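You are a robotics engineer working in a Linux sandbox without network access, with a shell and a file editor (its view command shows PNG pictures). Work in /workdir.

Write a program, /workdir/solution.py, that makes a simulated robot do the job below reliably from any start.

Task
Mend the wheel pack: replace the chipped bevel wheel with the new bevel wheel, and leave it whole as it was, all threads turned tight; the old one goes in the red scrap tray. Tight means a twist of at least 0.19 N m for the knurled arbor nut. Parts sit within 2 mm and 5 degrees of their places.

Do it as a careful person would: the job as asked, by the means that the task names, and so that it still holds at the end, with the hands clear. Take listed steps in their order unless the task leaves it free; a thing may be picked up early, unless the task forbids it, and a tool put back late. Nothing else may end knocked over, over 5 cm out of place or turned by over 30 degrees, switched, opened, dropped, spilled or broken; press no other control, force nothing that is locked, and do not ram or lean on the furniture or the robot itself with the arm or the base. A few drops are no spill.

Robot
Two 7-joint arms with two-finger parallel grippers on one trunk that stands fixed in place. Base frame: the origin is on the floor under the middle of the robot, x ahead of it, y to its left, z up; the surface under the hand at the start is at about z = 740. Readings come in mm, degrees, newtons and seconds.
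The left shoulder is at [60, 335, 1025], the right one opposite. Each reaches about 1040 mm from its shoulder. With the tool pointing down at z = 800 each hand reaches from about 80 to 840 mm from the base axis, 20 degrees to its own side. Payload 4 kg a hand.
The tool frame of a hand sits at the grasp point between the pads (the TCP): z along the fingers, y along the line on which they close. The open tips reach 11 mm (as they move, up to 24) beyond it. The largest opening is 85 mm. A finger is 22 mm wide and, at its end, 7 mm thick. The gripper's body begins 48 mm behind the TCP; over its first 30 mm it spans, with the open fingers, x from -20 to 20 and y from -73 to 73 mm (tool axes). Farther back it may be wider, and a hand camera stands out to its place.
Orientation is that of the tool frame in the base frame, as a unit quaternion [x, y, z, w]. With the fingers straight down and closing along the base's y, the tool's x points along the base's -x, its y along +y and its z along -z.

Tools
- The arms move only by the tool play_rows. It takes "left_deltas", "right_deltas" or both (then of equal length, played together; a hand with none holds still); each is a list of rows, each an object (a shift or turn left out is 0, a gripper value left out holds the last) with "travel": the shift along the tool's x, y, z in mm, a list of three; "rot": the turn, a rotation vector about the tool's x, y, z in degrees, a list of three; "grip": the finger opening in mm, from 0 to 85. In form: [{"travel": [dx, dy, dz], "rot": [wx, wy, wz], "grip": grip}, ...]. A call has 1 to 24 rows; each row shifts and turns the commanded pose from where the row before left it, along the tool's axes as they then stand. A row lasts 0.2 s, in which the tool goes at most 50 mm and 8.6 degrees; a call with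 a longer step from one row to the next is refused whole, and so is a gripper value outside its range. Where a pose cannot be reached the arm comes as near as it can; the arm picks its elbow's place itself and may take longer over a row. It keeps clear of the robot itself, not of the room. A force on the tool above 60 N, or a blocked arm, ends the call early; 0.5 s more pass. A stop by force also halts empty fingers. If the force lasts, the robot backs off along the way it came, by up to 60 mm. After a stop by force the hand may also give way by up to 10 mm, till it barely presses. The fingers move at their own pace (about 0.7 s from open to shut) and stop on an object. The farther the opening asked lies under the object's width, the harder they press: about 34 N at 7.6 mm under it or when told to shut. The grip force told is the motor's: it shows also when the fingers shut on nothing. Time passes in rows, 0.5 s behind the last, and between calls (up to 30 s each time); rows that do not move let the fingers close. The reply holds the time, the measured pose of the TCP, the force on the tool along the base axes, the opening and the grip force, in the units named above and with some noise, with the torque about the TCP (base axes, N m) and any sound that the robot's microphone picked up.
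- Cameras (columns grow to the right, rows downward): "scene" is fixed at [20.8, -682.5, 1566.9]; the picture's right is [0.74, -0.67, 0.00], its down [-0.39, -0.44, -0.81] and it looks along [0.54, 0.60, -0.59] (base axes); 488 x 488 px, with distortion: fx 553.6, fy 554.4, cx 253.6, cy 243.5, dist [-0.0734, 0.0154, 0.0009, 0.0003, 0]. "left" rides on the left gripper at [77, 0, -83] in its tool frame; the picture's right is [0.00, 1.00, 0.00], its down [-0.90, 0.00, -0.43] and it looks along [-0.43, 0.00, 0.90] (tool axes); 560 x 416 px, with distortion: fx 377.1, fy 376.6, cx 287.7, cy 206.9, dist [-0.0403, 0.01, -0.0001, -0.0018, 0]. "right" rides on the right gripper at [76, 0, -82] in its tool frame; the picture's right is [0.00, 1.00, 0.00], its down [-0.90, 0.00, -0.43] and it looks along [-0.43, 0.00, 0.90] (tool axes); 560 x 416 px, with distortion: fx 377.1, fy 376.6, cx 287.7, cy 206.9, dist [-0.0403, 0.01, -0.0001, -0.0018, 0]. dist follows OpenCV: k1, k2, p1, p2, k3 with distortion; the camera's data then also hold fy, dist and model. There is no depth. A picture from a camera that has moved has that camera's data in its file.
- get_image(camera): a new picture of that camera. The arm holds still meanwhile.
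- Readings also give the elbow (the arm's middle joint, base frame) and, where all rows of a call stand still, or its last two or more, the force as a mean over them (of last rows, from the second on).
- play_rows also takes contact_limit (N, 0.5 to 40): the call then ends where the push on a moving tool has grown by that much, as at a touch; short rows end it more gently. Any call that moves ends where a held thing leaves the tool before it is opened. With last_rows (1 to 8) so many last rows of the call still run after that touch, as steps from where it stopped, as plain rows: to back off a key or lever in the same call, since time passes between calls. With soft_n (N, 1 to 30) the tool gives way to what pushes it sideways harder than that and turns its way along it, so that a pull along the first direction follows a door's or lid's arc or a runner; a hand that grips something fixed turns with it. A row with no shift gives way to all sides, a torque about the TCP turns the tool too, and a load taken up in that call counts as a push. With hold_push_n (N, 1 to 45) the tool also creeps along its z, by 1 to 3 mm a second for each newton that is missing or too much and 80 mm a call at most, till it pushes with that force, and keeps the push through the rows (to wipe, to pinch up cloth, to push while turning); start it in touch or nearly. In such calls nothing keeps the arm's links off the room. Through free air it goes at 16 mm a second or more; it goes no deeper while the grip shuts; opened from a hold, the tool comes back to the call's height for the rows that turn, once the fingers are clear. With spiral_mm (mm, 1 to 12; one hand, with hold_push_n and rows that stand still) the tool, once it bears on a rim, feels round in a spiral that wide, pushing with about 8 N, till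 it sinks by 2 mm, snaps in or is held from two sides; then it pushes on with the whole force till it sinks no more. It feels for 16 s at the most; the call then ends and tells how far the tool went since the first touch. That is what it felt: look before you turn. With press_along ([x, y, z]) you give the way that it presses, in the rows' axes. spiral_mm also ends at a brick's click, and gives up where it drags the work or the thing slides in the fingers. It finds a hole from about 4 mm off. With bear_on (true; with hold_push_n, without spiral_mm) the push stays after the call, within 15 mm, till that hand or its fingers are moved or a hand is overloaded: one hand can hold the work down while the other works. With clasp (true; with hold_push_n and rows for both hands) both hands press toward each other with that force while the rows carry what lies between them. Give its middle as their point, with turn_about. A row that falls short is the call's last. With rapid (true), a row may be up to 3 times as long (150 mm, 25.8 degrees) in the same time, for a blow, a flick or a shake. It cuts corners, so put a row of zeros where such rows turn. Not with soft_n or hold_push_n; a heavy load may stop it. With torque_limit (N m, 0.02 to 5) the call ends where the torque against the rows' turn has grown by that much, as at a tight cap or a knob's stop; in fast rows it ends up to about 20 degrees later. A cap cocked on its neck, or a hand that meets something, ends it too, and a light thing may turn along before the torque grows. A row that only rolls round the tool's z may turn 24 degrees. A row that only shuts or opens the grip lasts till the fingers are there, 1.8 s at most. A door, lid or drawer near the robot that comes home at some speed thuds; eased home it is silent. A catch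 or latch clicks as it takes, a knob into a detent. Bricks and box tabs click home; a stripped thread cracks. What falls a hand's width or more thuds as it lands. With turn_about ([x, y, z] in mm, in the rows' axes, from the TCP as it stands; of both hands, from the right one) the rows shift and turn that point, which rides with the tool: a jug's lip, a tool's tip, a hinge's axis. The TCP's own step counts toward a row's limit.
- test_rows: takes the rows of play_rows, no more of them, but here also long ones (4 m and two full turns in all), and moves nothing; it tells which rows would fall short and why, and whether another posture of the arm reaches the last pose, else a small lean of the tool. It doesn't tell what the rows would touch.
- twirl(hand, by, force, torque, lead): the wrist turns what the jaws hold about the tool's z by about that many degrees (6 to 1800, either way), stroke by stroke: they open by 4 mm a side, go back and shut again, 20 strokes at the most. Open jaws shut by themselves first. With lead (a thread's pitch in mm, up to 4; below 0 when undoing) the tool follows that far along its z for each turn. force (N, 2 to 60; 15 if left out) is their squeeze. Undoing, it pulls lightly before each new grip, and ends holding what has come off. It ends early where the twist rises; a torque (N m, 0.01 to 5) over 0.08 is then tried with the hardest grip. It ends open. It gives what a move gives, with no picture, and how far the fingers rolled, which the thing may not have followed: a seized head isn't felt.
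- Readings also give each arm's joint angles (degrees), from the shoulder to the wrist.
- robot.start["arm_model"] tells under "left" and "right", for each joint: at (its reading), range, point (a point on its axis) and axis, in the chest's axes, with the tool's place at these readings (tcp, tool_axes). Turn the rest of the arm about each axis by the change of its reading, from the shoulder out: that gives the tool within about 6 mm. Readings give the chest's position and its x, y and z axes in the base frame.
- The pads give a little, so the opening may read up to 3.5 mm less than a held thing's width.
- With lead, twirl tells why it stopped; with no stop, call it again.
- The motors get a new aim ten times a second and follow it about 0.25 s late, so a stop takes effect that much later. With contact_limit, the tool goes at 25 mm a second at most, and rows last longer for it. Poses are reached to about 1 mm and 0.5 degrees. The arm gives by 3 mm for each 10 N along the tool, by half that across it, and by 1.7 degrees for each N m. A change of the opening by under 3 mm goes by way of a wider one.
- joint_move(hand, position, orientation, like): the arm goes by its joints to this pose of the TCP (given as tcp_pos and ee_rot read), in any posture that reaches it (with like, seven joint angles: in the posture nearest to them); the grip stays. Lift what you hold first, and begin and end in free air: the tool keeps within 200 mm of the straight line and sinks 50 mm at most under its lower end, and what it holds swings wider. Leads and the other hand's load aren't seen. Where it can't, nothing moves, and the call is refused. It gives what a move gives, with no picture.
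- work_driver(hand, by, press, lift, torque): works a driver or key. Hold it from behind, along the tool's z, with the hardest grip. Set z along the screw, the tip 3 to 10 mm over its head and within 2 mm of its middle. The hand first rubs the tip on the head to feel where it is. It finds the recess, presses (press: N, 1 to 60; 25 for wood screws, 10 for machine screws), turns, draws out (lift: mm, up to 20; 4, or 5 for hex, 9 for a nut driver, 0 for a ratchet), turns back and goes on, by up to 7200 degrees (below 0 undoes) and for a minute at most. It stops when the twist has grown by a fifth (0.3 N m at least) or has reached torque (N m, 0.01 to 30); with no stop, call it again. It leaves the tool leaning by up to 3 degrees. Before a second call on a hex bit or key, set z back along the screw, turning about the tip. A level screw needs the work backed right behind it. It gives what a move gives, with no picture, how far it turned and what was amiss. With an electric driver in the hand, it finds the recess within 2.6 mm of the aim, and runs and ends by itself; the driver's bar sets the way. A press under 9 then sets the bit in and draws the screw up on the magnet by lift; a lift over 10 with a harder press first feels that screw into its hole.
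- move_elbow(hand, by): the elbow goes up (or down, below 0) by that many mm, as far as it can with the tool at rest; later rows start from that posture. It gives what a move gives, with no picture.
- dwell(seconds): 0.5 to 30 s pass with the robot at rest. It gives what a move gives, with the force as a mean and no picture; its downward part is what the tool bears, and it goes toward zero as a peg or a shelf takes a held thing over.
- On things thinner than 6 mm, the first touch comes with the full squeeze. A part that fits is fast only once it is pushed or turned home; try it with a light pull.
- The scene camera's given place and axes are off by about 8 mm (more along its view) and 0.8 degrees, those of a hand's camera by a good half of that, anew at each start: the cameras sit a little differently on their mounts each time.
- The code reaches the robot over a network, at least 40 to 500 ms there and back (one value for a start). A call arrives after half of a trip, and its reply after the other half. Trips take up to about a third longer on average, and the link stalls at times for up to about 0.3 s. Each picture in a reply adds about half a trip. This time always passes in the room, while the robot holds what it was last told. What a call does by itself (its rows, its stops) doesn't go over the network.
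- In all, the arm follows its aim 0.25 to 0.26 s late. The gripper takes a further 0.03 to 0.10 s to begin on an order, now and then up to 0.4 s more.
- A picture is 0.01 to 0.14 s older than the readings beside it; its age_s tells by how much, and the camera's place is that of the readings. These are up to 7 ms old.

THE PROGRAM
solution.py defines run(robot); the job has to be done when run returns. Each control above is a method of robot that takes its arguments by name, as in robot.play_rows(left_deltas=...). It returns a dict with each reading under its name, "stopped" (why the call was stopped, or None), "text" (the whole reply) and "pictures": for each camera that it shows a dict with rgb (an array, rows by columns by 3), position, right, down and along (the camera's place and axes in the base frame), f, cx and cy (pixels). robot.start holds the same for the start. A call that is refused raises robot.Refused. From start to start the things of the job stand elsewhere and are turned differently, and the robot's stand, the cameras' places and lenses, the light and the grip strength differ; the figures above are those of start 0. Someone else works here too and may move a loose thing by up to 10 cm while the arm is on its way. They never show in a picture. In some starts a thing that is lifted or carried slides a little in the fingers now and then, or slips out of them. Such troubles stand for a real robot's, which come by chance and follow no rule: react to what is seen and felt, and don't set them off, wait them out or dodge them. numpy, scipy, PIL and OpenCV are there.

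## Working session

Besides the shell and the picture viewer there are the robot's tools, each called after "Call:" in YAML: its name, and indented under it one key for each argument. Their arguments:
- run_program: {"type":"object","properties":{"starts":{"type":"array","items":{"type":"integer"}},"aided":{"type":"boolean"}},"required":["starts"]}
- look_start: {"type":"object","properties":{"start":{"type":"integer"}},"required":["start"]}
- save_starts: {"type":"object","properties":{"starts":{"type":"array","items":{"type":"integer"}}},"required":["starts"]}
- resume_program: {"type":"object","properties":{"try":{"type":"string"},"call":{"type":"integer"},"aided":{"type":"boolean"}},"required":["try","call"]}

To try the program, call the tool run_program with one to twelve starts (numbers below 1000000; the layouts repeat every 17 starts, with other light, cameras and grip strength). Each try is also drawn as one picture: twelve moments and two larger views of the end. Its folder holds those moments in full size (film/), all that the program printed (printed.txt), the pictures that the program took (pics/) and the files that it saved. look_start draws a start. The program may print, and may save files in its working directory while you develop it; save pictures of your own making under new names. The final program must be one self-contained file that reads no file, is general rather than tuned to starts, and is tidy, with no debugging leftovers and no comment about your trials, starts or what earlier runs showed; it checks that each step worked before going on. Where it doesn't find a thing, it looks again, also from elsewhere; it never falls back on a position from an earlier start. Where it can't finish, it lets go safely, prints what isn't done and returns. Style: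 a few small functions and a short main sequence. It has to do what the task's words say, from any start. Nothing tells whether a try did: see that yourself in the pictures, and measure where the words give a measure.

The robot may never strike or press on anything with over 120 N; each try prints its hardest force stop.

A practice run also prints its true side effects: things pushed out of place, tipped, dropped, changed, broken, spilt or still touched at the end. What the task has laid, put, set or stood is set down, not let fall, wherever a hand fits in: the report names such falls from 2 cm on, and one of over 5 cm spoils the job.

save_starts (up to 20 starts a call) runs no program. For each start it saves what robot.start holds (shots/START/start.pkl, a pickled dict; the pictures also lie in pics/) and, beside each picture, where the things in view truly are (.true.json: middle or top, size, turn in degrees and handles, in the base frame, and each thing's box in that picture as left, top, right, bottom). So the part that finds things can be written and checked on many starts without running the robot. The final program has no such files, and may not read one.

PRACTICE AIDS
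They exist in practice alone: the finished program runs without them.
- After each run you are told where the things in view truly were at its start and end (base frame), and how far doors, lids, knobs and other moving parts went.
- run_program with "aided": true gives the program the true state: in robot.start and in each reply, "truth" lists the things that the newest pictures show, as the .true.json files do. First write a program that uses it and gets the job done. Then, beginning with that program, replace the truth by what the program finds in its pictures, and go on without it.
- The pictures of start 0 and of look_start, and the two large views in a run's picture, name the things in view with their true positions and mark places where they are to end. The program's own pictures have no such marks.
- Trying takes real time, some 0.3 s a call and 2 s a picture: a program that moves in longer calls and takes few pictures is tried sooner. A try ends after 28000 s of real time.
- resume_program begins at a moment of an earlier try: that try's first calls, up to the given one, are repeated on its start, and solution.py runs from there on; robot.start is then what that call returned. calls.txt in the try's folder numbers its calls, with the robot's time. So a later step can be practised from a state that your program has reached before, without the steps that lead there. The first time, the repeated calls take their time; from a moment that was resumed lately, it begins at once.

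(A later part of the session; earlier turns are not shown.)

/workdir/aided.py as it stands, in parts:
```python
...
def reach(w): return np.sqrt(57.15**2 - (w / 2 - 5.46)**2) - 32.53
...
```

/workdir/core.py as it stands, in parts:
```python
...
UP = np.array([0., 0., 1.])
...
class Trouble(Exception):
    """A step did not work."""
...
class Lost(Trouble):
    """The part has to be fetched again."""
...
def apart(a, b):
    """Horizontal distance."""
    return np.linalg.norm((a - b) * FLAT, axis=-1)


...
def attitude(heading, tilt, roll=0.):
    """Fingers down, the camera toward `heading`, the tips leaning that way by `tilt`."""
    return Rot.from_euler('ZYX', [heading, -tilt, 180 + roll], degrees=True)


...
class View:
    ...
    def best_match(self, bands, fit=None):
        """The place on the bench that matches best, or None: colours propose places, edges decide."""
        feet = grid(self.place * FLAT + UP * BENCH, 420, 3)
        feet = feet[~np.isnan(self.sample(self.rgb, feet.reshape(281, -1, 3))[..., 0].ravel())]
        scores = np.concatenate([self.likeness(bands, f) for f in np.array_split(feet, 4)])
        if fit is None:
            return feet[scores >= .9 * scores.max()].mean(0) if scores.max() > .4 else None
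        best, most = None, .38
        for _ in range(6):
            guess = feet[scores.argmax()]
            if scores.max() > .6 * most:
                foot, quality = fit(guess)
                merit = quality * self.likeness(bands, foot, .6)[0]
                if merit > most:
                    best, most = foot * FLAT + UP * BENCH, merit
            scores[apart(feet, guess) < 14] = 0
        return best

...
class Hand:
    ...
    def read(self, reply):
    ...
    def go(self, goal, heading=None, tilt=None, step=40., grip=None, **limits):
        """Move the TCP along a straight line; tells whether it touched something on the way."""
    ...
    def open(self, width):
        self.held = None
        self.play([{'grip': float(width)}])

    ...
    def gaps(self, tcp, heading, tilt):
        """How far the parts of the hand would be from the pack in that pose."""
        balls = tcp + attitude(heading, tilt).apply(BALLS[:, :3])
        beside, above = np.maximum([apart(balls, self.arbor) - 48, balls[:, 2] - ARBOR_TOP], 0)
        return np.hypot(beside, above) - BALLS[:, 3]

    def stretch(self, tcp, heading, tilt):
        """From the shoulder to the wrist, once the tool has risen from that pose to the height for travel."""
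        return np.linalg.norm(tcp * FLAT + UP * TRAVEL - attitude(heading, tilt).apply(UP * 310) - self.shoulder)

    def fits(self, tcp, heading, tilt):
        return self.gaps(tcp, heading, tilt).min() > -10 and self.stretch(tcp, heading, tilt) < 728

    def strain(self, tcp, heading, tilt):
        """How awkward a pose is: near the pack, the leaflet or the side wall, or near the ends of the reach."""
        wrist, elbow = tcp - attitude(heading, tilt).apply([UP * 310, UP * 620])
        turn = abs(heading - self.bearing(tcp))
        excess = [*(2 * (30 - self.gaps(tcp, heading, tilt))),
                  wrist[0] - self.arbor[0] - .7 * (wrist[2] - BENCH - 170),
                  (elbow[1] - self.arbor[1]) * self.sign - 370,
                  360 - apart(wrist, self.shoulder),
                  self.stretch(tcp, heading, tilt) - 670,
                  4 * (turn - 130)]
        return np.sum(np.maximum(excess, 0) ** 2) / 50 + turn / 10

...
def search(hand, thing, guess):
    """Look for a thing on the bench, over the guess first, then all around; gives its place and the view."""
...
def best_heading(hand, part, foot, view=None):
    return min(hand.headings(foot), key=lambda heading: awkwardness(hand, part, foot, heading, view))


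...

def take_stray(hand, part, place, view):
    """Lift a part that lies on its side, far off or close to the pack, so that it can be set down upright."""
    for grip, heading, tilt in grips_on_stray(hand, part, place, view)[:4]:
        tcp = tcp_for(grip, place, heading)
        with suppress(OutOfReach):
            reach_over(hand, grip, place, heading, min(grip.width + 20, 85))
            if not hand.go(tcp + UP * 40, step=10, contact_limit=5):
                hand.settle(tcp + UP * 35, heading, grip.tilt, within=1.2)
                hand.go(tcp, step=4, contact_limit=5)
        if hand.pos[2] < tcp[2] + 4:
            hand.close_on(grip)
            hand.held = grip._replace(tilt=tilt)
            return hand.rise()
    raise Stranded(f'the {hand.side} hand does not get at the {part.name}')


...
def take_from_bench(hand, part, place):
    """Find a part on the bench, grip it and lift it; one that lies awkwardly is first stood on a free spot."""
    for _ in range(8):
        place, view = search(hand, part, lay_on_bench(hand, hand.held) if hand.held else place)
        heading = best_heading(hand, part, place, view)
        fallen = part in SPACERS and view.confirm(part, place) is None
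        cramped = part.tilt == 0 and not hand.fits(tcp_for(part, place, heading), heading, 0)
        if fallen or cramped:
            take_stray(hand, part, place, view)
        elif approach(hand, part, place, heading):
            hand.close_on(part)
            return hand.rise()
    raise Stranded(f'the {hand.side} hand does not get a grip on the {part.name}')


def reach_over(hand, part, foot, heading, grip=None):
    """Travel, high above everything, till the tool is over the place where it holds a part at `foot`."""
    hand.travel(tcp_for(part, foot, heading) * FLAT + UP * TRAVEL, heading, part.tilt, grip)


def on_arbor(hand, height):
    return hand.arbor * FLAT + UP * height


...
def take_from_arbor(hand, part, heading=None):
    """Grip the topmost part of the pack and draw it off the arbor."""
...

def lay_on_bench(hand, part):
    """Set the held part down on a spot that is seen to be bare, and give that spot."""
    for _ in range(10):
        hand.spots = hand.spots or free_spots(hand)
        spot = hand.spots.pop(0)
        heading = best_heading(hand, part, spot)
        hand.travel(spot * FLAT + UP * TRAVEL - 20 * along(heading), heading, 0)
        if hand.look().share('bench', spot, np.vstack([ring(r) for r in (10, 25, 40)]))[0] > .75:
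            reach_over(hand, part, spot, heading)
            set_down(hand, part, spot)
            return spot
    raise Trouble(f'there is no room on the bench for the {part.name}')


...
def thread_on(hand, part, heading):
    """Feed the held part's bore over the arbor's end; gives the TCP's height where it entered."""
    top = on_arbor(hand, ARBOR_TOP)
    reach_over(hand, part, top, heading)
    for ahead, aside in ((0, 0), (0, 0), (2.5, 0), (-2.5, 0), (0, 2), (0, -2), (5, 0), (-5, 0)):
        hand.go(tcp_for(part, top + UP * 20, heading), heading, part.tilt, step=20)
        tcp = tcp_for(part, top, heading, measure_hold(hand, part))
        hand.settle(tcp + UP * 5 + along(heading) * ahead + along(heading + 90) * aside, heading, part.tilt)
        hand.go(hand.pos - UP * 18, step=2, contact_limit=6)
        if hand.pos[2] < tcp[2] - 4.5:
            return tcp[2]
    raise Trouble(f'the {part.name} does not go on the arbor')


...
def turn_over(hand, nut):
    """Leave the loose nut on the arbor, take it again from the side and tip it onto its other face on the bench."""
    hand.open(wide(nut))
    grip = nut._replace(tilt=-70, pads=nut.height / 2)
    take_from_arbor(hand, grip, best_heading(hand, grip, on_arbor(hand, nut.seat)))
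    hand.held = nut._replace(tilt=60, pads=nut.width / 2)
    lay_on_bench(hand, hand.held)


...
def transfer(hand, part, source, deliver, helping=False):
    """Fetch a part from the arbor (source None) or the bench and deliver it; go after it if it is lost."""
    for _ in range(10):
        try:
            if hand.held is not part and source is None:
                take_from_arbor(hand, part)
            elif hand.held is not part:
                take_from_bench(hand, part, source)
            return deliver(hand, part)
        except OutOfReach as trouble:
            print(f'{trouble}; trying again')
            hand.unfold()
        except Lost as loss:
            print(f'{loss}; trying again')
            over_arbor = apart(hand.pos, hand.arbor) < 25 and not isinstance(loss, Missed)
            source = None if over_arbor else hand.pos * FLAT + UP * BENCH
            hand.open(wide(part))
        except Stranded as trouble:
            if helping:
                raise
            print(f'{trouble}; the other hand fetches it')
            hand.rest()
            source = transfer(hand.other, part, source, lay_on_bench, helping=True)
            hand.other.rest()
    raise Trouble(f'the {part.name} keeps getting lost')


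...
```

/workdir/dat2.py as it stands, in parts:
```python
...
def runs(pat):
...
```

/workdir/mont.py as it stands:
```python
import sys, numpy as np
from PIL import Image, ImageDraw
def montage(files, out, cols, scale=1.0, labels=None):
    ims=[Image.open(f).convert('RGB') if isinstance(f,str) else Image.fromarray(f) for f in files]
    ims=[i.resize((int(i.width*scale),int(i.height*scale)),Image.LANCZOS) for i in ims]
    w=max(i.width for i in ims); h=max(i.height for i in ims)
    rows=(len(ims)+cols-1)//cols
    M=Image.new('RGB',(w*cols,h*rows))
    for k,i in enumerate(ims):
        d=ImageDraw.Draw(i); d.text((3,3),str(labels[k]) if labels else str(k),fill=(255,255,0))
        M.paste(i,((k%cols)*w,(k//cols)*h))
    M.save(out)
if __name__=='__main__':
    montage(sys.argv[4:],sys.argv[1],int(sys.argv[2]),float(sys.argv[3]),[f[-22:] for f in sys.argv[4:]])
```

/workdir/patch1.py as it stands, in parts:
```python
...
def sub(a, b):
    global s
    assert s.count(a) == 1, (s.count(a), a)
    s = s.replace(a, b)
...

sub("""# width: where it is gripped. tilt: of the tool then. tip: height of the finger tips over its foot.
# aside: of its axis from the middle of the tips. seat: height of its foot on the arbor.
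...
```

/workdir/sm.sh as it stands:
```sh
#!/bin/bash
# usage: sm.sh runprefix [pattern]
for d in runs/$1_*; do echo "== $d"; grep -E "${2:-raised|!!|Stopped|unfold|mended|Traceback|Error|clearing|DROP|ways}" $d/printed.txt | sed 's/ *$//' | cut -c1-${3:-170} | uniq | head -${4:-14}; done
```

```bash
cd /workdir && ./sm.sh 022 "" 200 24; python fk.py '022_*' | sed 's/array//g' | cut -c1-230
```

```text
== runs/022_start13
247 DROP long spacer [369.2 166.4 772.4] heading 93 from arbor [-187.8  149.7    0. ]
254 ways left [345.9 177.5 740. ] [(32, -20, -87, 40), (32, 50, 93, -10), (32, 0, -87, 60)] {'centre': [346.0, 178.0, 756.0], 'yaw': -178.0, 'tilt': 90}
582 DROP flip
599 !! ['take_from_arbor:arbor'] ['left hand out of reach, approached as far as the arm can: row 5 (row 5: joint 6 at its end (1 is at the shoulder); short by 2.0 mm']
606 unfold left ['take_from_arbor:arbor'] 0 -> 1
624 !! ['free_spots'] ['left hand out of reach, approached as far as the arm can: row 4 (row 4: joint 6 at its end (1 is at the shoulder); short by 7.0 mm']
631 unfold left ['free_spots'] 5 -> 1
682 !! ['take_from_arbor:arbor'] ['left hand out of reach, approached as far as the arm can: row 7 (row 7: joint 6 at its end (1 is at the shoulder); short by 1.0 mm']
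687 unfold left ['take_from_arbor:arbor'] 17 -> 1
705 !! ['lay_on_bench:arbor'] ['left hand out of reach, approached as far as the arm can: row 4 (row 4: joint 6 at its end (1 is at the shoulder); short by 2.0 mm']
713 unfold left ['lay_on_bench:arbor'] -6 -> 0
716 !! ['lay_on_bench:arbor'] ['heard: thud', 'stopped in row 8 (left hand): the held thing left the tool; the commanded pose is now the measured one']
716 raised in lay_on_bench:arbor Lost('the arbor nut slipped out of the fingers')
The wheel pack is mended.
== runs/022_start2
227 DROP long spacer [473.8 296.7 772.2] heading 56 from arbor [-73.6 228.3   0. ]
233 ways left [487.9 298.7 740. ] [(32, 0, 57, 60), (32, -20, -123, 40), (32, 0, -123, 60)] {'centre': [489.0, 299.0, 756.0], 'yaw': -32.0, 'tilt': 90}
292 unfold left ['search:long'] 138 -> 1
524 !! ['take_from_bench:long'] ['heard: thud', 'stopped in row 8 (left hand): the held thing left the tool; the commanded pose is now the measured one']
524 raised in take_from_bench:long Lost('the long spacer slipped out of the fingers')
527 ways left [466.9 243.4 740. ] [(32, -20, 72, 40), (32, -20, -108, 40), (32, 0, 72, 60)] {'centre': [468.0, 244.0, 756.0], 'yaw': -17.0, 'tilt': 90}
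607 DROP flip
619 !! ['take_from_arbor:arbor'] ['left hand out of reach, approached as far as the arm can: row 6 (row 6: joint 6 at its end (1 is at the shoulder); short by 1.0 mm']
624 unfold left ['take_from_arbor:arbor'] 0 -> 1
640 !! ['lay_on_bench:arbor'] ['left hand out of reach, approached as far as the arm can: row 5 (row 5: joint 6 at its end (1 is at the shoulder); short by 5.0 mm']
642 !! refused joint_move it found no way there; nothing moved [0, 12, 0, 80, 0, 88, 0]
642 unfold left ['lay_on_bench:arbor'] 3 -> 16
644 !! ['lay_on_bench:arbor'] ['left hand out of reach, approached as far as the arm can: row 5 (row 5: joint 6 at its end (1 is at the shoulder); short by 6.0 mm']
644 raised in lay_on_bench:arbor OutOfReach('the left hand does not reach [450. 214. 990.]')
649 unfold left [] -2 -> 0
680 !! ['take_from_bench:arbor'] ['heard: thud', 'stopped in row 8 (left hand): the held thing left the tool; the commanded pose is now the measured one']
680 raised in take_from_bench:arbor Lost('the arbor nut slipped out of the fingers')
712 !! ['take_from_arbor:arbor'] ['left hand out of reach, approached as far as the arm can: row 8 (row 8: joint 6 at its end (1 is at the shoulder); short by 1.0 mm']
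718 unfold left ['take_from_arbor:arbor'] 0 -> 1
733 !! ['lay_on_bench:arbor'] ['left hand out of reach, approached as far as the arm can: row 5 (row 5: joint 6 at its end (1 is at the shoulder); short by 7.0 mm']
739 unfold left ['lay_on_bench:arbor'] 2 -> 1
755 raised in screw_on:arbor Lost('the nut slid past the thread and was turned over')
The wheel pack is mended.
== runs/022_start21
224 !! ['lay_on_bench:arbor'] ['stopped in row 8 (right hand): the held thing left the tool; the commanded pose is now the measured one']
224 raised in lay_on_bench:arbor Lost('the arbor nut slipped out of the fingers')
278 !! [] ['heard: thud, thud', 'stopped in row 6 (right hand): the held thing left the tool; the commanded pose is now the measured one']
437 !! ['take_from_bench:new'] ['stopped in row 7 (left hand): the held thing left the tool; the commanded pose is now the measured one']
437 raised in take_from_bench:new Lost('the new bevel wheel slipped out of the fingers')
614 DROP flip
629 !! ['take_from_arbor:arbor'] ['right hand out of reach, approached as far as the arm can: row 1 (row 1: joint 4 at its end (1 is at the shoulder); short by 0.0 m']
634 unfold right ['take_from_arbor:arbor'] 2 -> 1
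657 !! ['free_spots'] ['right hand out of reach, approached as far as the arm can: row 5 (row 5: joint 6 at its end (1 is at the shoulder); short by 8.0 m']
665 unfold right ['free_spots'] 18 -> 1
704 !! ['thread_on:arbor'] ['heard: thud', 'stopped in row 7 (right hand): the held thing left the tool; the commanded pose is now the measured one']
704 raised in thread_on:arbor Lost('the arbor nut slipped out of the fingers')
741 !! ['take_from_arbor:arbor'] ['right hand out of reach, approached as far as the arm can: row 2 (row 2: joint 4 at its end (1 is at the shoulder); short by 2.0 m']
748 unfold right ['take_from_arbor:arbor'] 51 -> 1
764 !! ['lay_on_bench:arbor'] ['right hand out of reach, approached as far as the arm can: row 5 (row 5: joint 6 at its end (1 is at the shoulder); short by 8.0 m']
772 unfold right ['lay_on_bench:arbor'] 41 -> 0
780 !! ['lay_on_bench:arbor'] ['heard: thud']
780 raised in lay_on_bench:arbor Lost('the arbor nut slipped out of the fingers')
840 !! ['lay_on_bench:arbor'] ['right hand out of reach, approached as far as the arm can: row 5 (row 5: joint 6 at its end (1 is at the shoulder); short by 7.0 m']
843 !! refused joint_move it found no way there; nothing moved [0, 12, 0, 80, 0, 88, 0]
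843 unfold right ['lay_on_bench:arbor'] -38 -> -22
847 !! ['lay_on_bench:arbor'] ['right hand out of reach, approached as far as the arm can: row 6 (row 6: joint 6 at its end (1 is at the shoulder); short by 4.0 m']
847 raised in lay_on_bench:arbor OutOfReach('the right hand does not reach [ 546. -164.  990.]')
848 !! refused joint_move it found no way there; nothing moved [0, 12, 0, 80, 0, 88, 0]
== runs/022_start28
235 DROP long spacer [474.6 156.  773.1] heading 29 from arbor [-70.6 182.9   0. ]
242 ways right [499.1 143.3 740. ] [(32, 50, 30, -10), (32, 0, 30, 60), (32, 0, 120, 60)] {'centre': [499.0, 143.0, 756.0], 'yaw': 121.0, 'tilt': 90}
571 DROP flip
586 !! ['take_from_arbor:arbor'] ['right hand out of reach, approached as far as the arm can: row 5 (row 5: joint 6 at its end (1 is at the shoulder); short by 3.0 m']
590 unfold right ['take_from_arbor:arbor'] 3 -> 0
607 !! ['free_spots'] ['right hand out of reach, approached as far as the arm can: row 3 (row 3: the arm would meet the other arm; short by 14.0 mm and 8.']
613 unfold right ['free_spots'] 48 -> 1
671 !! ['lay_on_bench:arbor'] ['right hand out of reach, approached as far as the arm can: row 3 (row 3: the arm would meet the other arm; short by 8.0 mm and 7.0']
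677 unfold right ['lay_on_bench:arbor'] 54 -> 0
692 raised in screw_on:arbor Lost('the nut slid past the thread and was turned over')
The wheel pack is mended.
== runs/022_start5
226 DROP long spacer [ 447.6 -270.   771.3] heading -82 from arbor [-204.4 -160.5    0. ]
233 ways right [ 450.4 -285.3  740. ] [(32, -20, 96, 40), (32, -20, -84, 40), (32, 0, 96, 60)] {'centre': [450.0, -285.0, 756.0], 'yaw': -174.0, 'tilt': 90}
532 DROP flip
553 !! ['take_from_arbor:arbor'] ['right hand out of reach, approached as far as the arm can: row 3 (row 3: joint 6 at its end (1 is at the shoulder); short by 1.0 m']
558 unfold right ['take_from_arbor:arbor'] 3 -> 0
577 !! ['free_spots'] ['right hand out of reach, approached as far as the arm can: row 4 (row 4: joint 6 at its end (1 is at the shoulder); short by 6.0 m']
579 !! refused joint_move it found no way there; nothing moved [0, 12, 0, 80, 0, 88, 0]
579 unfold right ['free_spots'] 25 -> 31
581 !! ['free_spots'] ['right hand out of reach, approached as far as the arm can: row 6 (row 6: joint 6 at its end (1 is at the shoulder); short by 9.0 m']
581 raised in free_spots OutOfReach('the right hand does not reach [ 411. -116. 1122.]')
584 unfold right [] 3 -> 0
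645 !! ['lay_on_bench:arbor'] ['right hand out of reach, approached as far as the arm can: row 4 (row 4: joint 6 at its end (1 is at the shoulder); short by 8.0 m']
652 unfold right ['lay_on_bench:arbor'] 36 -> 1
665 raised in screw_on:arbor Lost('the nut slid past the thread and was turned over')
The wheel pack is mended.
== runs/022_start7
225 DROP long spacer [ 657.2 -128.2  774.6] heading 23 from arbor [  12.4 -202.     0. ]
232 ways left [ 670.8 -124.5  740. ] [(32, 50, 27, -10), (32, -20, 117, 40)] {'centre': [671.0, -124.0, 756.0], 'yaw': -64.0, 'tilt': 90}
241 !! ['take_stray:long'] ['left hand out of reach, approached as far as the arm can: row 3 (row 3: the arm would meet the other arm; short by 10.0 mm and 0.0']
242 !! ['take_stray:long'] ['left hand out of reach, approached as far as the arm can: row 1 (row 1: the arm would meet the other arm; short by 1.0 mm and 8.0 ']
251 unfold left ['take_stray:long'] 82 -> 1
288 ways left [480.   90.3 740. ] [(32, -20, -72, 40), (32, 0, -72, 60), (32, -20, 108, 40)] {'centre': [480.0, 90.0, 755.0], 'yaw': -161.0, 'tilt': 90}
584 DROP flip
596 !! ['take_from_arbor:arbor'] ['left hand out of reach, approached as far as the arm can: row 2 (row 2: joint 4, 6 at its end (1 is at the shoulder); short by 1.0']
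600 unfold left ['take_from_arbor:arbor'] -12 -> 1
617 !! ['lay_on_bench:arbor'] ['left hand out of reach, approached as far as the arm can: row 4 (row 4: joint 6 at its end (1 is at the shoulder); short by 10.0 m']
619 !! refused joint_move it found no way there; nothing moved [0, 12, 0, 80, 0, 88, 0]
619 unfold left ['lay_on_bench:arbor'] 18 -> 28
621 !! ['lay_on_bench:arbor'] ['left hand out of reach, approached as far as the arm can: row 5 (row 5: joint 6 at its end (1 is at the shoulder); short by 5.0 mm']
621 raised in lay_on_bench:arbor OutOfReach('the left hand does not reach [471. 204. 990.]')
622 !! refused joint_move it found no way there; nothing moved [0, 12, 0, 80, 0, 88, 0]
622 unfold left [] 4 -> 10
667 !! ['take_from_arbor:arbor'] ['left hand out of reach, approached as far as the arm can: row 4 (row 4: joint 6 at its end (1 is at the shoulder); short by 0.0 mm']
672 unfold left ['take_from_arbor:arbor'] -59 -> 1
690 !! ['lay_on_bench:arbor'] ['left hand out of reach, approached as far as the arm can: row 4 (row 4: joint 6 at its end (1 is at the shoulder); short by 6.0 mm']
692 !! refused joint_move it found no way there; nothing moved [0, 12, 0, 80, 0, 88, 0]
692 unfold left ['lay_on_bench:arbor'] 6 -> 13
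694 !! ['lay_on_bench:arbor'] ['left hand out of reach, approached as far as the arm can: row 5 (row 5: joint 6 at its end (1 is at the shoulder); short by 3.0 mm']
694 raised in lay_on_bench:arbor OutOfReach('the left hand does not reach [522. 303. 990.]')
695 !! refused joint_move it found no way there; nothing moved [0, 12, 0, 80, 0, 88, 0]
022_start13 [555.  28.] max y-arbor 484 (374, 'take_from_bench:arbor', ([ 253.4,  512.4, 1351.1]), ([ 438.7,  272.4, 1268. ]), ([134., -40.,  95., 107.,  16.,  67.,  77.])) absmax [135  72  96 141 103 118 175]
022_start2 [554.  78.] max y-arbor 448 (439, 'take_from_bench:arbor/search:arbor', ([ 384.7,  525.5, 1207.9]), ([ 424.8,  218. , 1259.6]), ([ -29.,   65., -107.,  105.,   56.,   73.,   10.])) absmax [ 99  69 108 125 144 118 175]
022_start21 [655. -22.] max y-arbor 400 (242, '', ([ 137.6,  378.5, 1435.4]), ([ 448. ,  343.9, 1398.4]), ([-28.,  13., -33.,  86.,   7.,  83.,  -4.])) absmax [ 96 109 138 122 111 118 176]
022_start28 [555. -22.] max y-arbor 402 (7, 'calibrate', ([ 360.4,  380. , 1315.2]), ([ 568.8,  163.9, 1221.9]), ([ -8.,  47., -51.,  78.,   3.,  54.,  67.])) absmax [119  68  87 122 144 117 175]
022_start5 [ 656. -122.] max y-arbor 479 (17, '', ([ 137.9,  347.8, 1437.8]), ([ 449.9,  357.5, 1399.9]), ([-9., 11., -6., 86.,  1., 83.,  3.])) absmax [ 99  73  78 123 130 118 175]
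022_start7 [655.  78.] max y-arbor 303 (142, 'take_from_bench:long/search:long', ([ 168.1,  380.9, 1428.1]), ([ 411.9,  277.7, 1258.5]), ([-22.,  17., -38., 110., -15.,  44.,  66.])) absmax [ 95 108 116 126 142 118 162]
```

```bash
cd /workdir && awk '$2>228 && $2<292' runs/022_start7/trace.txt | sed "s/\['contact_limit'\]/CL/; s/\['torque_limit'\]/TL/; s/\[.stopped in row \([0-9]*\).*asked.*/stop\1/; s/ \[\]//g; s/  */ /g; s/take_from_bench:long.//" | cut -c1-170; python - <<'E'
from dat2 import *
from mont import montage
for d, L in runs('022_start7'):
    es=[e for e in L if 228<e['t']<300]
    montage([(255*(e['pic']['rgb']/255.)**.7).astype(np.uint8) for e in es],'view/a.png',3,.9,[f"{e['pic']['n']} {e['tag'][-20:]} {e['true'].get('long spacer')}" for e in es])
    for e in es: print(e['pic']['n'], e['true'].get('long spacer'))
E
```

```text
119 229.3 l [ 657.1 -128. 990.1] F[-0.1 0.2 0.1] Tz -0.02 o41.6 q[ 76 66 52 50 16 60 -85]
120 231.9 search:long l [605.3 -89.1 982.6] F[ 0.3 0.4 -0.5] Tz 0.0 o85.6 q[ 31 38 -12 70 10 48 -6]
122 234.2 take_stray:long l [605.1 -88.9 989.2] F[-0.8 -0.4 -0.4] Tz -0.01 o85.6 q[ 31 38 -12 69 10 49 -6]
123 238.1 take_stray:long l [ 662.4 -128.7 990.5] F[-0.4 -0.2 -0.3] Tz -0.02 o52.6 q[ 54 63 -6 31 56 82 -90]
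124 240.9 take_stray:long l [ 662.6 -128.4 971.3] F[ 0. -0.2 -0.3] Tz -0.01 o52.6 q[ 47 67 -36 33 83 89 -95] CL ['left hand out of reach, approached as far as the arm can
125 241.7 take_stray:long l [ 662. -129.3 989.8] F[ 0.5 -0.6 -1.3] Tz 0.01 o52.6 q[ 48 66 -36 31 82 90 -93]
126 242.5 take_stray:long l [ 662.1 -129.2 990.2] F[-0.2 0. -0.7] Tz -0.01 o52.6 q[ 48 66 -36 31 82 90 -93] ['left hand out of reach, approached as far as the arm can: ro
127 244.8 take_stray:long l [ 554.4 110.5 1090.4] F[-1. -0.3 0.7] Tz 0.01 o52.6 q[ 19 27 -44 93 70 80 -109]
128 251.3 take_stray:long l [ 450.4 349.4 1090.2] F[-0.3 0.4 0.5] Tz 0.01 o52.6 q[-6 11 -4 86 1 83 2]
129 254.9 take_stray:long l [ 667.3 -120.7 991.3] F[ 0.4 -0.2 0. ] Tz -0.04 o52.6 q[ 37 56 20 30 -28 79 -143]
130 262.8 take_stray:long l [ 667.8 -121.9 811.4] F[0.3 0.1 0.1] Tz 0.01 o52.6 q[ 38 63 16 50 -30 54 -134] CL
131 263.6 take_stray:long l [ 668.5 -120.7 806.1] F[-0.3 -0.5 0.5] Tz 0.01 o52.6 q[ 38 63 16 50 -31 53 -134]
132 266.1 take_stray:long l [ 669.5 -121.4 770.8] F[ 0.1 -0.1 -0.1] Tz -0.02 o52.6 q[ 38 66 16 51 -32 50 -133] CL
133 267.3 take_stray:long l [ 669.4 -121.3 770.7] F[0.3 0.4 0.2] Tz 0.02 o32.2 q[ 38 66 16 51 -32 50 -133]
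134 269.6 take_stray:long l [ 670.8 -119. 989.5] F[ 0.8 -1.1 -0.7] Tz -0.02 o32.2 q[ 37 57 19 29 -28 79 -144]
135 272.9 lay_on_bench:long l [455.3 79.8 989.6] F[-0.3 -0.8 0. ] Tz -0.02 o32.2 q[ 34 24 3 86 -2 70 -50]
137 274.8 lay_on_bench:long l [468.4 85.2 990.2] F[ 0.1 0.8 -0.3] Tz -0.02 o32.2 q[ 80 20 34 111 39 43 -96]
138 276.6 lay_on_bench:long l [466.7 83.4 813.7] F[ 0.2 -0.6 0.8] Tz 0.01 o32.2 q[ 84 47 42 120 46 13 -118]
139 280.2 lay_on_bench:long l [468.7 86.6 765.7] F[1.2 0.3 0.4] Tz -0.01 o32.2 q[ 85 56 45 121 44 4 -122] CL stop14
140 281.3 lay_on_bench:long l [468.7 86.6 765.7] F[ 0.5 -0.7 -0.5] Tz 0.0 o50.4 q[ 85 56 45 121 44 4 -122]
141 283.5 lay_on_bench:long l [466.8 86.7 990.3] F[ 0.1 0.2 -0.3] Tz 0.01 o50.4 q[ 82 20 36 111 38 43 -95]
142 287.6 search:long l [454.8 149.3 981.7] F[ 0.3 0.2 -1.1] Tz -0.01 o85.2 q[-22 17 -38 110 -15 44 66]
144 290.1 take_stray:long l [454.8 149.3 990.6] F[ 0.6 -0.1 0.5] Tz -0.01 o85.2 q[-22 16 -38 109 -15 45 66]
121 {'name': 'long spacer', 'centre': [671.0, -124.0, 756.0], 'size': [32.0, 32.0, 32.0], 'yaw': -64.0, 'tilt': 90, 'foot_top_z': [736.0, 776.0]}
136 {'name': 'long spacer', 'centre': [457.0, 81.0, 974.0], 'size': [32.0, 32.0, 32.0], 'yaw': -161.0, 'tilt': 91, 'foot_top_z': [957.0, 991.0]}
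143 {'name': 'long spacer', 'centre': [480.0, 90.0, 755.0], 'size': [32.0, 32.0, 32.0], 'yaw': -161.0, 'tilt': 90, 'foot_top_z': [733.0, 778.0]}
```

View /workdir/view/a.png

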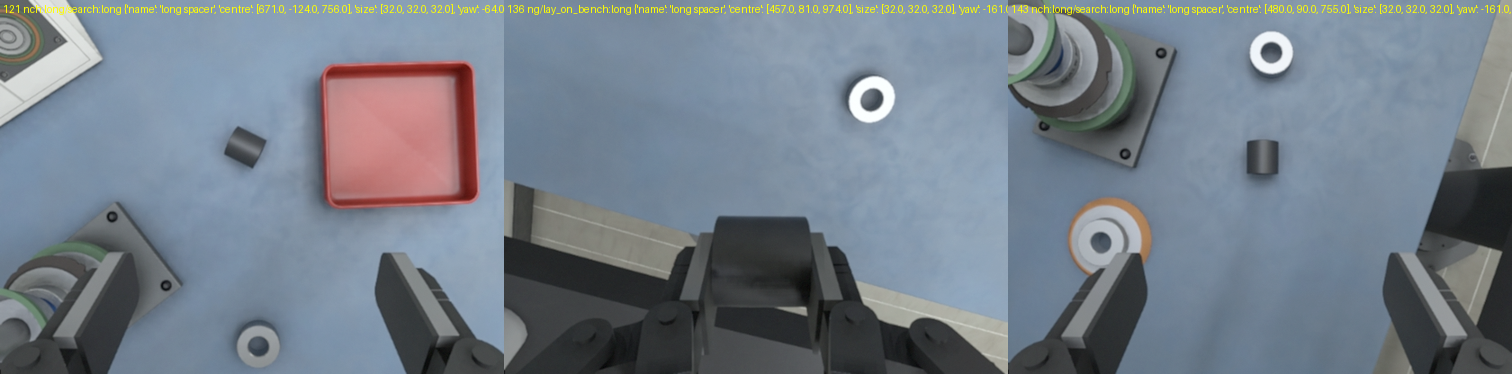

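```bash
cd /workdir && cat > patch2.py <<'E'
exec(open('patch1.py').read().split("sub(\"\"\"# width")[0])
sub("""    def fits(self, tcp, heading, tilt):
        return self.gaps(tcp, heading, tilt).min() > -10 and self.stretch(tcp, heading, tilt) < 728
""", """    def fits(self, tcp, heading, tilt):
        clear = apart(tcp - attitude(heading, tilt).apply(UP * 310), self.other.home) > 190
        return clear and self.gaps(tcp, heading, tilt).min() > -10 and self.stretch(tcp, heading, tilt) < 728
""")
sub('near the pack, the leaflet or the side wall, or near the ends of the reach."""', 'near the pack, leaflet, side wall or other hand, or the ends of the reach."""')
sub("""                  360 - apart(wrist, self.shoulder),
""", """                  240 - apart(wrist, self.other.home),
                  360 - apart(wrist, self.shoulder),
""")
sub("""    take_from_arbor(hand, grip, best_heading(hand, grip, on_arbor(hand, nut.seat)))
""", """    heading = best_heading(hand, grip, on_arbor(hand, nut.seat))
    reach_over(hand, nut, hand.arbor, heading)
    take_from_arbor(hand, grip, heading)
    hand.go(hand.pos, heading, 0)
""")
sub("search(hand, part, lay_on_bench(hand, hand.held) if hand.held else place)", "search(hand, part, place)")
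sub("""            take_stray(hand, part, place, view)
""", """            take_stray(hand, part, place, view)
            place = lay_on_bench(hand, hand.held)
""")
sub("""            if hand.held is not part and source is None:
                take_from_arbor(hand, part)
            elif hand.held is not part:
                take_from_bench(hand, part, source)
""", """            if hand.held and hand.held is not part:
                source = lay_on_bench(hand, hand.held)
            if not hand.held and source is None:
                take_from_arbor(hand, part)
            elif not hand.held:
                take_from_bench(hand, part, source)
""")
sub("""    raise Trouble(f'the {part.name} does not go on the arbor')""", """    lay_on_bench(hand, part)
    raise Lost(f'the {part.name} did not go on the arbor and was laid down for a new grip')""")
sub("""    for _ in range(8):
        place, view = search""", """    for _ in range(6):
        place, view = search""")
open('core.py', 'w').write(s)
E
python patch2.py && cat core.py tail.py > solution.py && python -c "import solution"
```

```text
(no output)
```

Call:
run_program:
  starts: [34,35,36,37,38,39,40,41,42,43,44,45]
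  aided: true

```text
start 34: the program ran to its end; ended at 607 s after 375 calls; force stops 0; side effects: none; picture: runs/023_start34/film.png
truly, at the start (base frame, mm): flute wheel middle [555.0, 28.0, 804.0], turned -90.0 degrees; bevel wheel middle [359.0, 107.0, 750.0], turned -114.0 degrees; middle spacer middle [555.0, 28.0, 854.0], turned -90.0 degrees; cup wheel middle [555.0, 28.0, 876.0], turned -90.0 degrees; long spacer middle [555.0, 28.0, 886.0], turned -90.0 degrees; knurled arbor nut middle [555.0, 28.0, 911.0], turned -90.0 degrees; chipped bevel wheel middle [555.0, 28.0, 836.0], turned -90.0 degrees; red scrap tray inside top [694.0, -284.0, 744.0], turned 72.0 degrees; red scrap tray middle [694.0, -284.0, 754.0], turned -108.0 degrees; leaflet middle [763.0, 41.0, 873.0], turned -94.0 degrees
truly, at the end (base frame, mm): flute wheel middle [555.0, 28.0, 804.0], turned -90.0 degrees; bevel wheel middle [555.0, 28.0, 836.0], turned 149.0 degrees; cup wheel middle [555.0, 28.0, 876.0], turned -89.0 degrees; long spacer middle [555.0, 28.0, 886.0], turned -89.0 degrees; knurled arbor nut middle [555.0, 28.0, 911.0], turned -62.0 degrees; chipped bevel wheel middle [694.0, -280.0, 754.0], turned -123.0 degrees; red scrap tray inside top [694.0, -284.0, 744.0], turned 72.0 degrees; red scrap tray middle [694.0, -284.0, 754.0], turned -108.0 degrees

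start 35: the program ran to its end; ended at 729 s after 363 calls; force stops 0; side effects: none; picture: runs/023_start35/film.png
truly, at the start (base frame, mm): flute wheel middle [555.0, 78.0, 804.0], turned -90.0 degrees; bevel wheel middle [478.0, 210.0, 750.0], turned -74.0 degrees; middle spacer middle [555.0, 78.0, 854.0], turned -90.0 degrees; cup wheel middle [555.0, 78.0, 876.0], turned -90.0 degrees; long spacer middle [555.0, 78.0, 886.0], turned -90.0 degrees; knurled arbor nut middle [555.0, 78.0, 911.0], turned -90.0 degrees; chipped bevel wheel middle [555.0, 78.0, 836.0], turned -90.0 degrees; red scrap tray inside top [543.0, -259.0, 744.0], turned 76.0 degrees
truly, at the end (base frame, mm): flute wheel middle [555.0, 78.0, 804.0], turned -90.0 degrees; bevel wheel middle [555.0, 78.0, 836.0], turned -134.0 degrees; middle spacer middle [555.0, 78.0, 854.0], turned -91.0 degrees; cup wheel middle [555.0, 78.0, 876.0], turned -85.0 degrees; long spacer middle [555.0, 78.0, 886.0], turned -91.0 degrees; knurled arbor nut middle [555.0, 78.0, 911.0], turned -78.0 degrees; chipped bevel wheel middle [547.0, -257.0, 754.0], turned -160.0 degrees; red scrap tray inside top [543.0, -259.0, 744.0], turned 76.0 degrees; red scrap tray middle [543.0, -259.0, 754.0], turned -104.0 degrees

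start 36: the program ran to its end; ended at 570 s after 342 calls; force stops 0; side effects: none; picture: runs/023_start36/film.png
truly, at the start (base frame, mm): flute wheel middle [555.0, 78.0, 804.0], turned -90.0 degrees; bevel wheel middle [632.0, 208.0, 750.0], turned -174.0 degrees; middle spacer middle [555.0, 78.0, 854.0], turned -90.0 degrees; cup wheel middle [555.0, 78.0, 876.0], turned -90.0 degrees; long spacer middle [555.0, 78.0, 886.0], turned -90.0 degrees; knurled arbor nut middle [555.0, 78.0, 911.0], turned -90.0 degrees; chipped bevel wheel middle [555.0, 78.0, 836.0], turned -90.0 degrees; red scrap tray inside top [485.0, -112.0, 744.0], turned 99.0 degrees; red scrap tray middle [485.0, -112.0, 754.0], turned -81.0 degrees
truly, at the end (base frame, mm): flute wheel middle [555.0, 78.0, 804.0], turned -90.0 degrees; bevel wheel middle [555.0, 78.0, 836.0], turned 180.0 degrees; cup wheel middle [555.0, 78.0, 876.0], turned -90.0 degrees; long spacer middle [555.0, 78.0, 886.0], turned -90.0 degrees; knurled arbor nut middle [555.0, 78.0, 911.0], turned -74.0 degrees; chipped bevel wheel middle [488.0, -116.0, 754.0], turned -142.0 degrees; red scrap tray inside top [485.0, -112.0, 744.0], turned 99.0 degrees; red scrap tray middle [485.0, -112.0, 754.0], turned -81.0 degrees

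start 37: the program ran to its end; ended at 601 s after 351 calls; force stops 0; side effects: none; picture: runs/023_start37/film.png
truly, at the start (base frame, mm): flute wheel middle [555.0, 78.0, 804.0], turned -90.0 degrees; bevel wheel middle [553.0, 256.0, 750.0], turned -15.0 degrees; middle spacer middle [555.0, 78.0, 854.0], turned -90.0 degrees; cup wheel middle [555.0, 78.0, 876.0], turned -90.0 degrees; long spacer middle [555.0, 78.0, 886.0], turned -90.0 degrees; knurled arbor nut middle [555.0, 78.0, 911.0], turned -90.0 degrees; chipped bevel wheel middle [555.0, 78.0, 836.0], turned -90.0 degrees; red scrap tray inside top [487.0, -191.0, 744.0], turned 51.0 degrees; red scrap tray middle [487.0, -191.0, 754.0], turned -129.0 degrees
truly, at the end (base frame, mm): flute wheel middle [555.0, 78.0, 804.0], turned -90.0 degrees; bevel wheel middle [555.0, 78.0, 836.0], turned -60.0 degrees; middle spacer middle [555.0, 78.0, 854.0], turned -90.0 degrees; cup wheel middle [555.0, 79.0, 876.0], turned -90.0 degrees; long spacer middle [555.0, 78.0, 886.0], turned -90.0 degrees; knurled arbor nut middle [555.0, 78.0, 911.0], turned -75.0 degrees; chipped bevel wheel middle [493.0, -188.0, 754.0], turned -161.0 degrees; red scrap tray inside top [487.0, -191.0, 744.0], turned 51.0 degrees; red scrap tray middle [487.0, -191.0, 754.0], turned -129.0 degrees

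start 38: the program ran to its end; ended at 93 s after 39 calls; force stops 0; side effects: none; picture: runs/023_start38/film.png
truly, at the start (base frame, mm): flute wheel middle [655.0, -22.0, 804.0], turned -90.0 degrees; bevel wheel middle [487.0, 76.0, 750.0], turned -118.0 degrees; middle spacer middle [655.0, -22.0, 854.0], turned -90.0 degrees; cup wheel middle [655.0, -22.0, 876.0], turned -90.0 degrees; long spacer middle [655.0, -22.0, 886.0], turned -90.0 degrees; knurled arbor nut middle [655.0, -22.0, 911.0], turned -90.0 degrees; chipped bevel wheel middle [655.0, -22.0, 836.0], turned -90.0 degrees; red scrap tray inside top [632.0, -359.0, 744.0], turned 103.0 degrees
truly, at the end (base frame, mm): flute wheel middle [655.0, -22.0, 804.0], turned -90.0 degrees; bevel wheel middle [487.0, 76.0, 750.0], turned -118.0 degrees; cup wheel middle [655.0, -22.0, 876.0], turned -90.0 degrees; long spacer middle [655.0, -22.0, 886.0], turned -90.0 degrees; knurled arbor nut middle [655.0, -22.0, 911.0], turned -90.0 degrees; chipped bevel wheel middle [655.0, -22.0, 836.0], turned -90.0 degrees; red scrap tray inside top [632.0, -359.0, 744.0], turned 103.0 degrees; red scrap tray middle [632.0, -359.0, 754.0], turned -77.0 degrees

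start 39: the program ran to its end; ended at 646 s after 386 calls; force stops 0; side effects: none; picture: runs/023_start39/film.png
truly, at the start (base frame, mm): flute wheel middle [655.0, -122.0, 804.0], turned -90.0 degrees; bevel wheel middle [583.0, 208.0, 750.0], turned -73.0 degrees; middle spacer middle [655.0, -122.0, 854.0], turned -90.0 degrees; cup wheel middle [655.0, -122.0, 876.0], turned -90.0 degrees; long spacer middle [655.0, -122.0, 886.0], turned -90.0 degrees; knurled arbor nut middle [655.0, -122.0, 911.0], turned -90.0 degrees; chipped bevel wheel middle [655.0, -122.0, 836.0], turned -90.0 degrees; red scrap tray inside top [650.0, -354.0, 744.0], turned 65.0 degrees
truly, at the end (base frame, mm): flute wheel middle [655.0, -122.0, 804.0], turned -90.0 degrees; short spacer middle [655.0, -122.0, 820.0], turned -90.0 degrees; bevel wheel middle [655.0, -122.0, 836.0], turned -126.0 degrees; cup wheel middle [655.0, -122.0, 876.0], turned -89.0 degrees; long spacer middle [655.0, -122.0, 886.0], turned -89.0 degrees; knurled arbor nut middle [655.0, -122.0, 911.0], turned -79.0 degrees; chipped bevel wheel middle [649.0, -353.0, 754.0], turned -111.0 degrees; red scrap tray inside top [650.0, -354.0, 744.0], turned 65.0 degrees; red scrap tray middle [650.0, -354.0, 754.0], turned -115.0 degrees

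start 40: the program ran to its end; ended at 285 s after 188 calls; force stops 0; side effects: wp nut is still touched; picture: runs/023_start40/film.png
truly, at the start (base frame, mm): flute wheel middle [605.0, 28.0, 804.0], turned -90.0 degrees; bevel wheel middle [525.0, 175.0, 750.0], turned -136.0 degrees; middle spacer middle [605.0, 28.0, 854.0], turned -90.0 degrees; cup wheel middle [605.0, 28.0, 876.0], turned -90.0 degrees; long spacer middle [605.0, 28.0, 886.0], turned -90.0 degrees; knurled arbor nut middle [605.0, 28.0, 911.0], turned -90.0 degrees; chipped bevel wheel middle [605.0, 28.0, 836.0], turned -90.0 degrees; red scrap tray inside top [597.0, -242.0, 744.0], turned 75.0 degrees
truly, at the end (base frame, mm): flute wheel middle [605.0, 28.0, 804.0], turned -90.0 degrees; bevel wheel middle [525.0, 175.0, 750.0], turned -136.0 degrees; middle spacer middle [605.0, 28.0, 854.0], turned -90.0 degrees; cup wheel middle [605.0, 28.0, 876.0], turned -90.0 degrees; long spacer middle [605.0, 28.0, 886.0], turned -90.0 degrees; knurled arbor nut middle [333.0, -94.0, 964.0], turned -162.0 degrees; chipped bevel wheel middle [605.0, 28.0, 836.0], turned -90.0 degrees; red scrap tray inside top [597.0, -242.0, 744.0], turned 75.0 degrees; red scrap tray middle [597.0, -242.0, 754.0], turned -105.0 degrees

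start 41: the program ran to its end; ended at 610 s after 341 calls; force stops 0; side effects: none; picture: runs/023_start41/film.png
truly, at the start (base frame, mm): flute wheel middle [655.0, 78.0, 804.0], turned -90.0 degrees; bevel wheel middle [602.0, 222.0, 750.0], turned 88.0 degrees; middle spacer middle [655.0, 78.0, 854.0], turned -90.0 degrees; cup wheel middle [655.0, 78.0, 876.0], turned -90.0 degrees; long spacer middle [655.0, 78.0, 886.0], turned -90.0 degrees; knurled arbor nut middle [655.0, 78.0, 911.0], turned -90.0 degrees; chipped bevel wheel middle [655.0, 78.0, 836.0], turned -90.0 degrees; red scrap tray inside top [587.0, -251.0, 744.0], turned 54.0 degrees; red scrap tray middle [587.0, -251.0, 754.0], turned -126.0 degrees
truly, at the end (base frame, mm): flute wheel middle [655.0, 78.0, 804.0], turned -90.0 degrees; bevel wheel middle [655.0, 78.0, 836.0], turned 87.0 degrees; cup wheel middle [655.0, 78.0, 876.0], turned -91.0 degrees; long spacer middle [655.0, 78.0, 886.0], turned -91.0 degrees; knurled arbor nut middle [655.0, 78.0, 911.0], turned -78.0 degrees; chipped bevel wheel middle [590.0, -247.0, 754.0], turned -126.0 degrees; red scrap tray inside top [587.0, -251.0, 744.0], turned 54.0 degrees; red scrap tray middle [587.0, -251.0, 754.0], turned -126.0 degrees

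start 42: the program ran to its end; ended at 326 s after 179 calls; force stops 0; side effects: none; picture: runs/023_start42/film.png
truly, at the start (base frame, mm): flute wheel middle [555.0, 78.0, 804.0], turned -90.0 degrees; bevel wheel middle [586.0, 241.0, 750.0], turned -66.0 degrees; middle spacer middle [555.0, 78.0, 854.0], turned -90.0 degrees; cup wheel middle [555.0, 78.0, 876.0], turned -90.0 degrees; long spacer middle [555.0, 78.0, 886.0], turned -90.0 degrees; knurled arbor nut middle [555.0, 78.0, 911.0], turned -90.0 degrees; chipped bevel wheel middle [555.0, 78.0, 836.0], turned -90.0 degrees; red scrap tray inside top [528.0, -176.0, 744.0], turned 87.0 degrees; red scrap tray middle [528.0, -176.0, 754.0], turned -93.0 degrees
truly, at the end (base frame, mm): flute wheel middle [555.0, 78.0, 804.0], turned -90.0 degrees; bevel wheel middle [586.0, 241.0, 750.0], turned -66.0 degrees; cup wheel middle [555.0, 78.0, 876.0], turned -90.0 degrees; long spacer middle [555.0, 78.0, 886.0], turned -90.0 degrees; knurled arbor nut middle [247.0, -67.0, 748.0], turned -173.0 degrees; chipped bevel wheel middle [555.0, 78.0, 836.0], turned -90.0 degrees; red scrap tray inside top [528.0, -176.0, 744.0], turned 87.0 degrees; red scrap tray middle [528.0, -176.0, 754.0], turned -93.0 degrees

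start 43: the program ran to its end; ended at 668 s after 339 calls; force stops 0; side effects: none; picture: runs/023_start43/film.png
truly, at the start (base frame, mm): flute wheel middle [555.0, 78.0, 804.0], turned -90.0 degrees; bevel wheel middle [593.0, 234.0, 750.0], turned -77.0 degrees; middle spacer middle [555.0, 78.0, 854.0], turned -90.0 degrees; cup wheel middle [555.0, 78.0, 876.0], turned -90.0 degrees; long spacer middle [555.0, 78.0, 886.0], turned -90.0 degrees; knurled arbor nut middle [555.0, 78.0, 911.0], turned -90.0 degrees; chipped bevel wheel middle [555.0, 78.0, 836.0], turned -90.0 degrees; red scrap tray inside top [545.0, -207.0, 744.0], turned 91.0 degrees; red scrap tray middle [545.0, -207.0, 754.0], turned -89.0 degrees
truly, at the end (base frame, mm): flute wheel middle [555.0, 78.0, 804.0], turned -90.0 degrees; bevel wheel middle [555.0, 78.0, 836.0], turned -83.0 degrees; middle spacer middle [555.0, 78.0, 854.0], turned -89.0 degrees; cup wheel middle [555.0, 78.0, 876.0], turned -90.0 degrees; long spacer middle [555.0, 78.0, 886.0], turned -90.0 degrees; knurled arbor nut middle [555.0, 78.0, 911.0], turned -76.0 degrees; chipped bevel wheel middle [542.0, -202.0, 754.0], turned -144.0 degrees; red scrap tray inside top [545.0, -207.0, 744.0], turned 91.0 degrees; red scrap tray middle [545.0, -207.0, 754.0], turned -89.0 degrees

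start 44: the program ran to its end; ended at 793 s after 435 calls; force stops 0; side effects: none; picture: runs/023_start44/film.png
truly, at the start (base frame, mm): flute wheel middle [605.0, 78.0, 804.0], turned -90.0 degrees; bevel wheel middle [655.0, 292.0, 750.0], turned -24.0 degrees; middle spacer middle [605.0, 78.0, 854.0], turned -90.0 degrees; cup wheel middle [605.0, 78.0, 876.0], turned -90.0 degrees; long spacer middle [605.0, 78.0, 886.0], turned -90.0 degrees; knurled arbor nut middle [605.0, 78.0, 911.0], turned -90.0 degrees; chipped bevel wheel middle [605.0, 78.0, 836.0], turned -90.0 degrees; red scrap tray inside top [590.0, -149.0, 744.0], turned 113.0 degrees; red scrap tray middle [590.0, -149.0, 754.0], turned -67.0 degrees
truly, at the end (base frame, mm): flute wheel middle [605.0, 78.0, 804.0], turned -90.0 degrees; bevel wheel middle [605.0, 77.0, 836.0], turned -37.0 degrees; cup wheel middle [605.0, 78.0, 876.0], turned -95.0 degrees; long spacer middle [605.0, 78.0, 886.0], turned -91.0 degrees; knurled arbor nut middle [605.0, 78.0, 911.0], turned 121.0 degrees; chipped bevel wheel middle [596.0, -146.0, 754.0], turned -108.0 degrees; red scrap tray inside top [590.0, -149.0, 744.0], turned 113.0 degrees; red scrap tray middle [590.0, -149.0, 754.0], turned -67.0 degrees

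start 45: the program ran to its end; ended at 591 s after 356 calls; force stops 0; side effects: none; picture: runs/023_start45/film.png
truly, at the start (base frame, mm): flute wheel middle [555.0, -22.0, 804.0], turned -90.0 degrees; bevel wheel middle [700.0, 219.0, 750.0], turned -153.0 degrees; middle spacer middle [555.0, -22.0, 854.0], turned -90.0 degrees; cup wheel middle [555.0, -22.0, 876.0], turned -90.0 degrees; long spacer middle [555.0, -22.0, 886.0], turned -90.0 degrees; knurled arbor nut middle [555.0, -22.0, 911.0], turned -90.0 degrees; chipped bevel wheel middle [555.0, -22.0, 836.0], turned -90.0 degrees; red scrap tray inside top [510.0, -252.0, 744.0], turned 61.0 degrees; red scrap tray middle [510.0, -252.0, 754.0], turned -119.0 degrees
truly, at the end (base frame, mm): flute wheel middle [555.0, -22.0, 804.0], turned -90.0 degrees; short spacer middle [555.0, -22.0, 820.0], turned -90.0 degrees; bevel wheel middle [555.0, -22.0, 836.0], turned -178.0 degrees; middle spacer middle [555.0, -22.0, 854.0], turned -90.0 degrees; cup wheel middle [555.0, -21.0, 876.0], turned -90.0 degrees; long spacer middle [555.0, -22.0, 886.0], turned -92.0 degrees; knurled arbor nut middle [555.0, -22.0, 911.0], turned -77.0 degrees; chipped bevel wheel middle [510.0, -251.0, 754.0], turned -164.0 degrees; red scrap tray inside top [510.0, -252.0, 744.0], turned 61.0 degrees; red scrap tray middle [510.0, -252.0, 754.0], turned -119.0 degrees
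```

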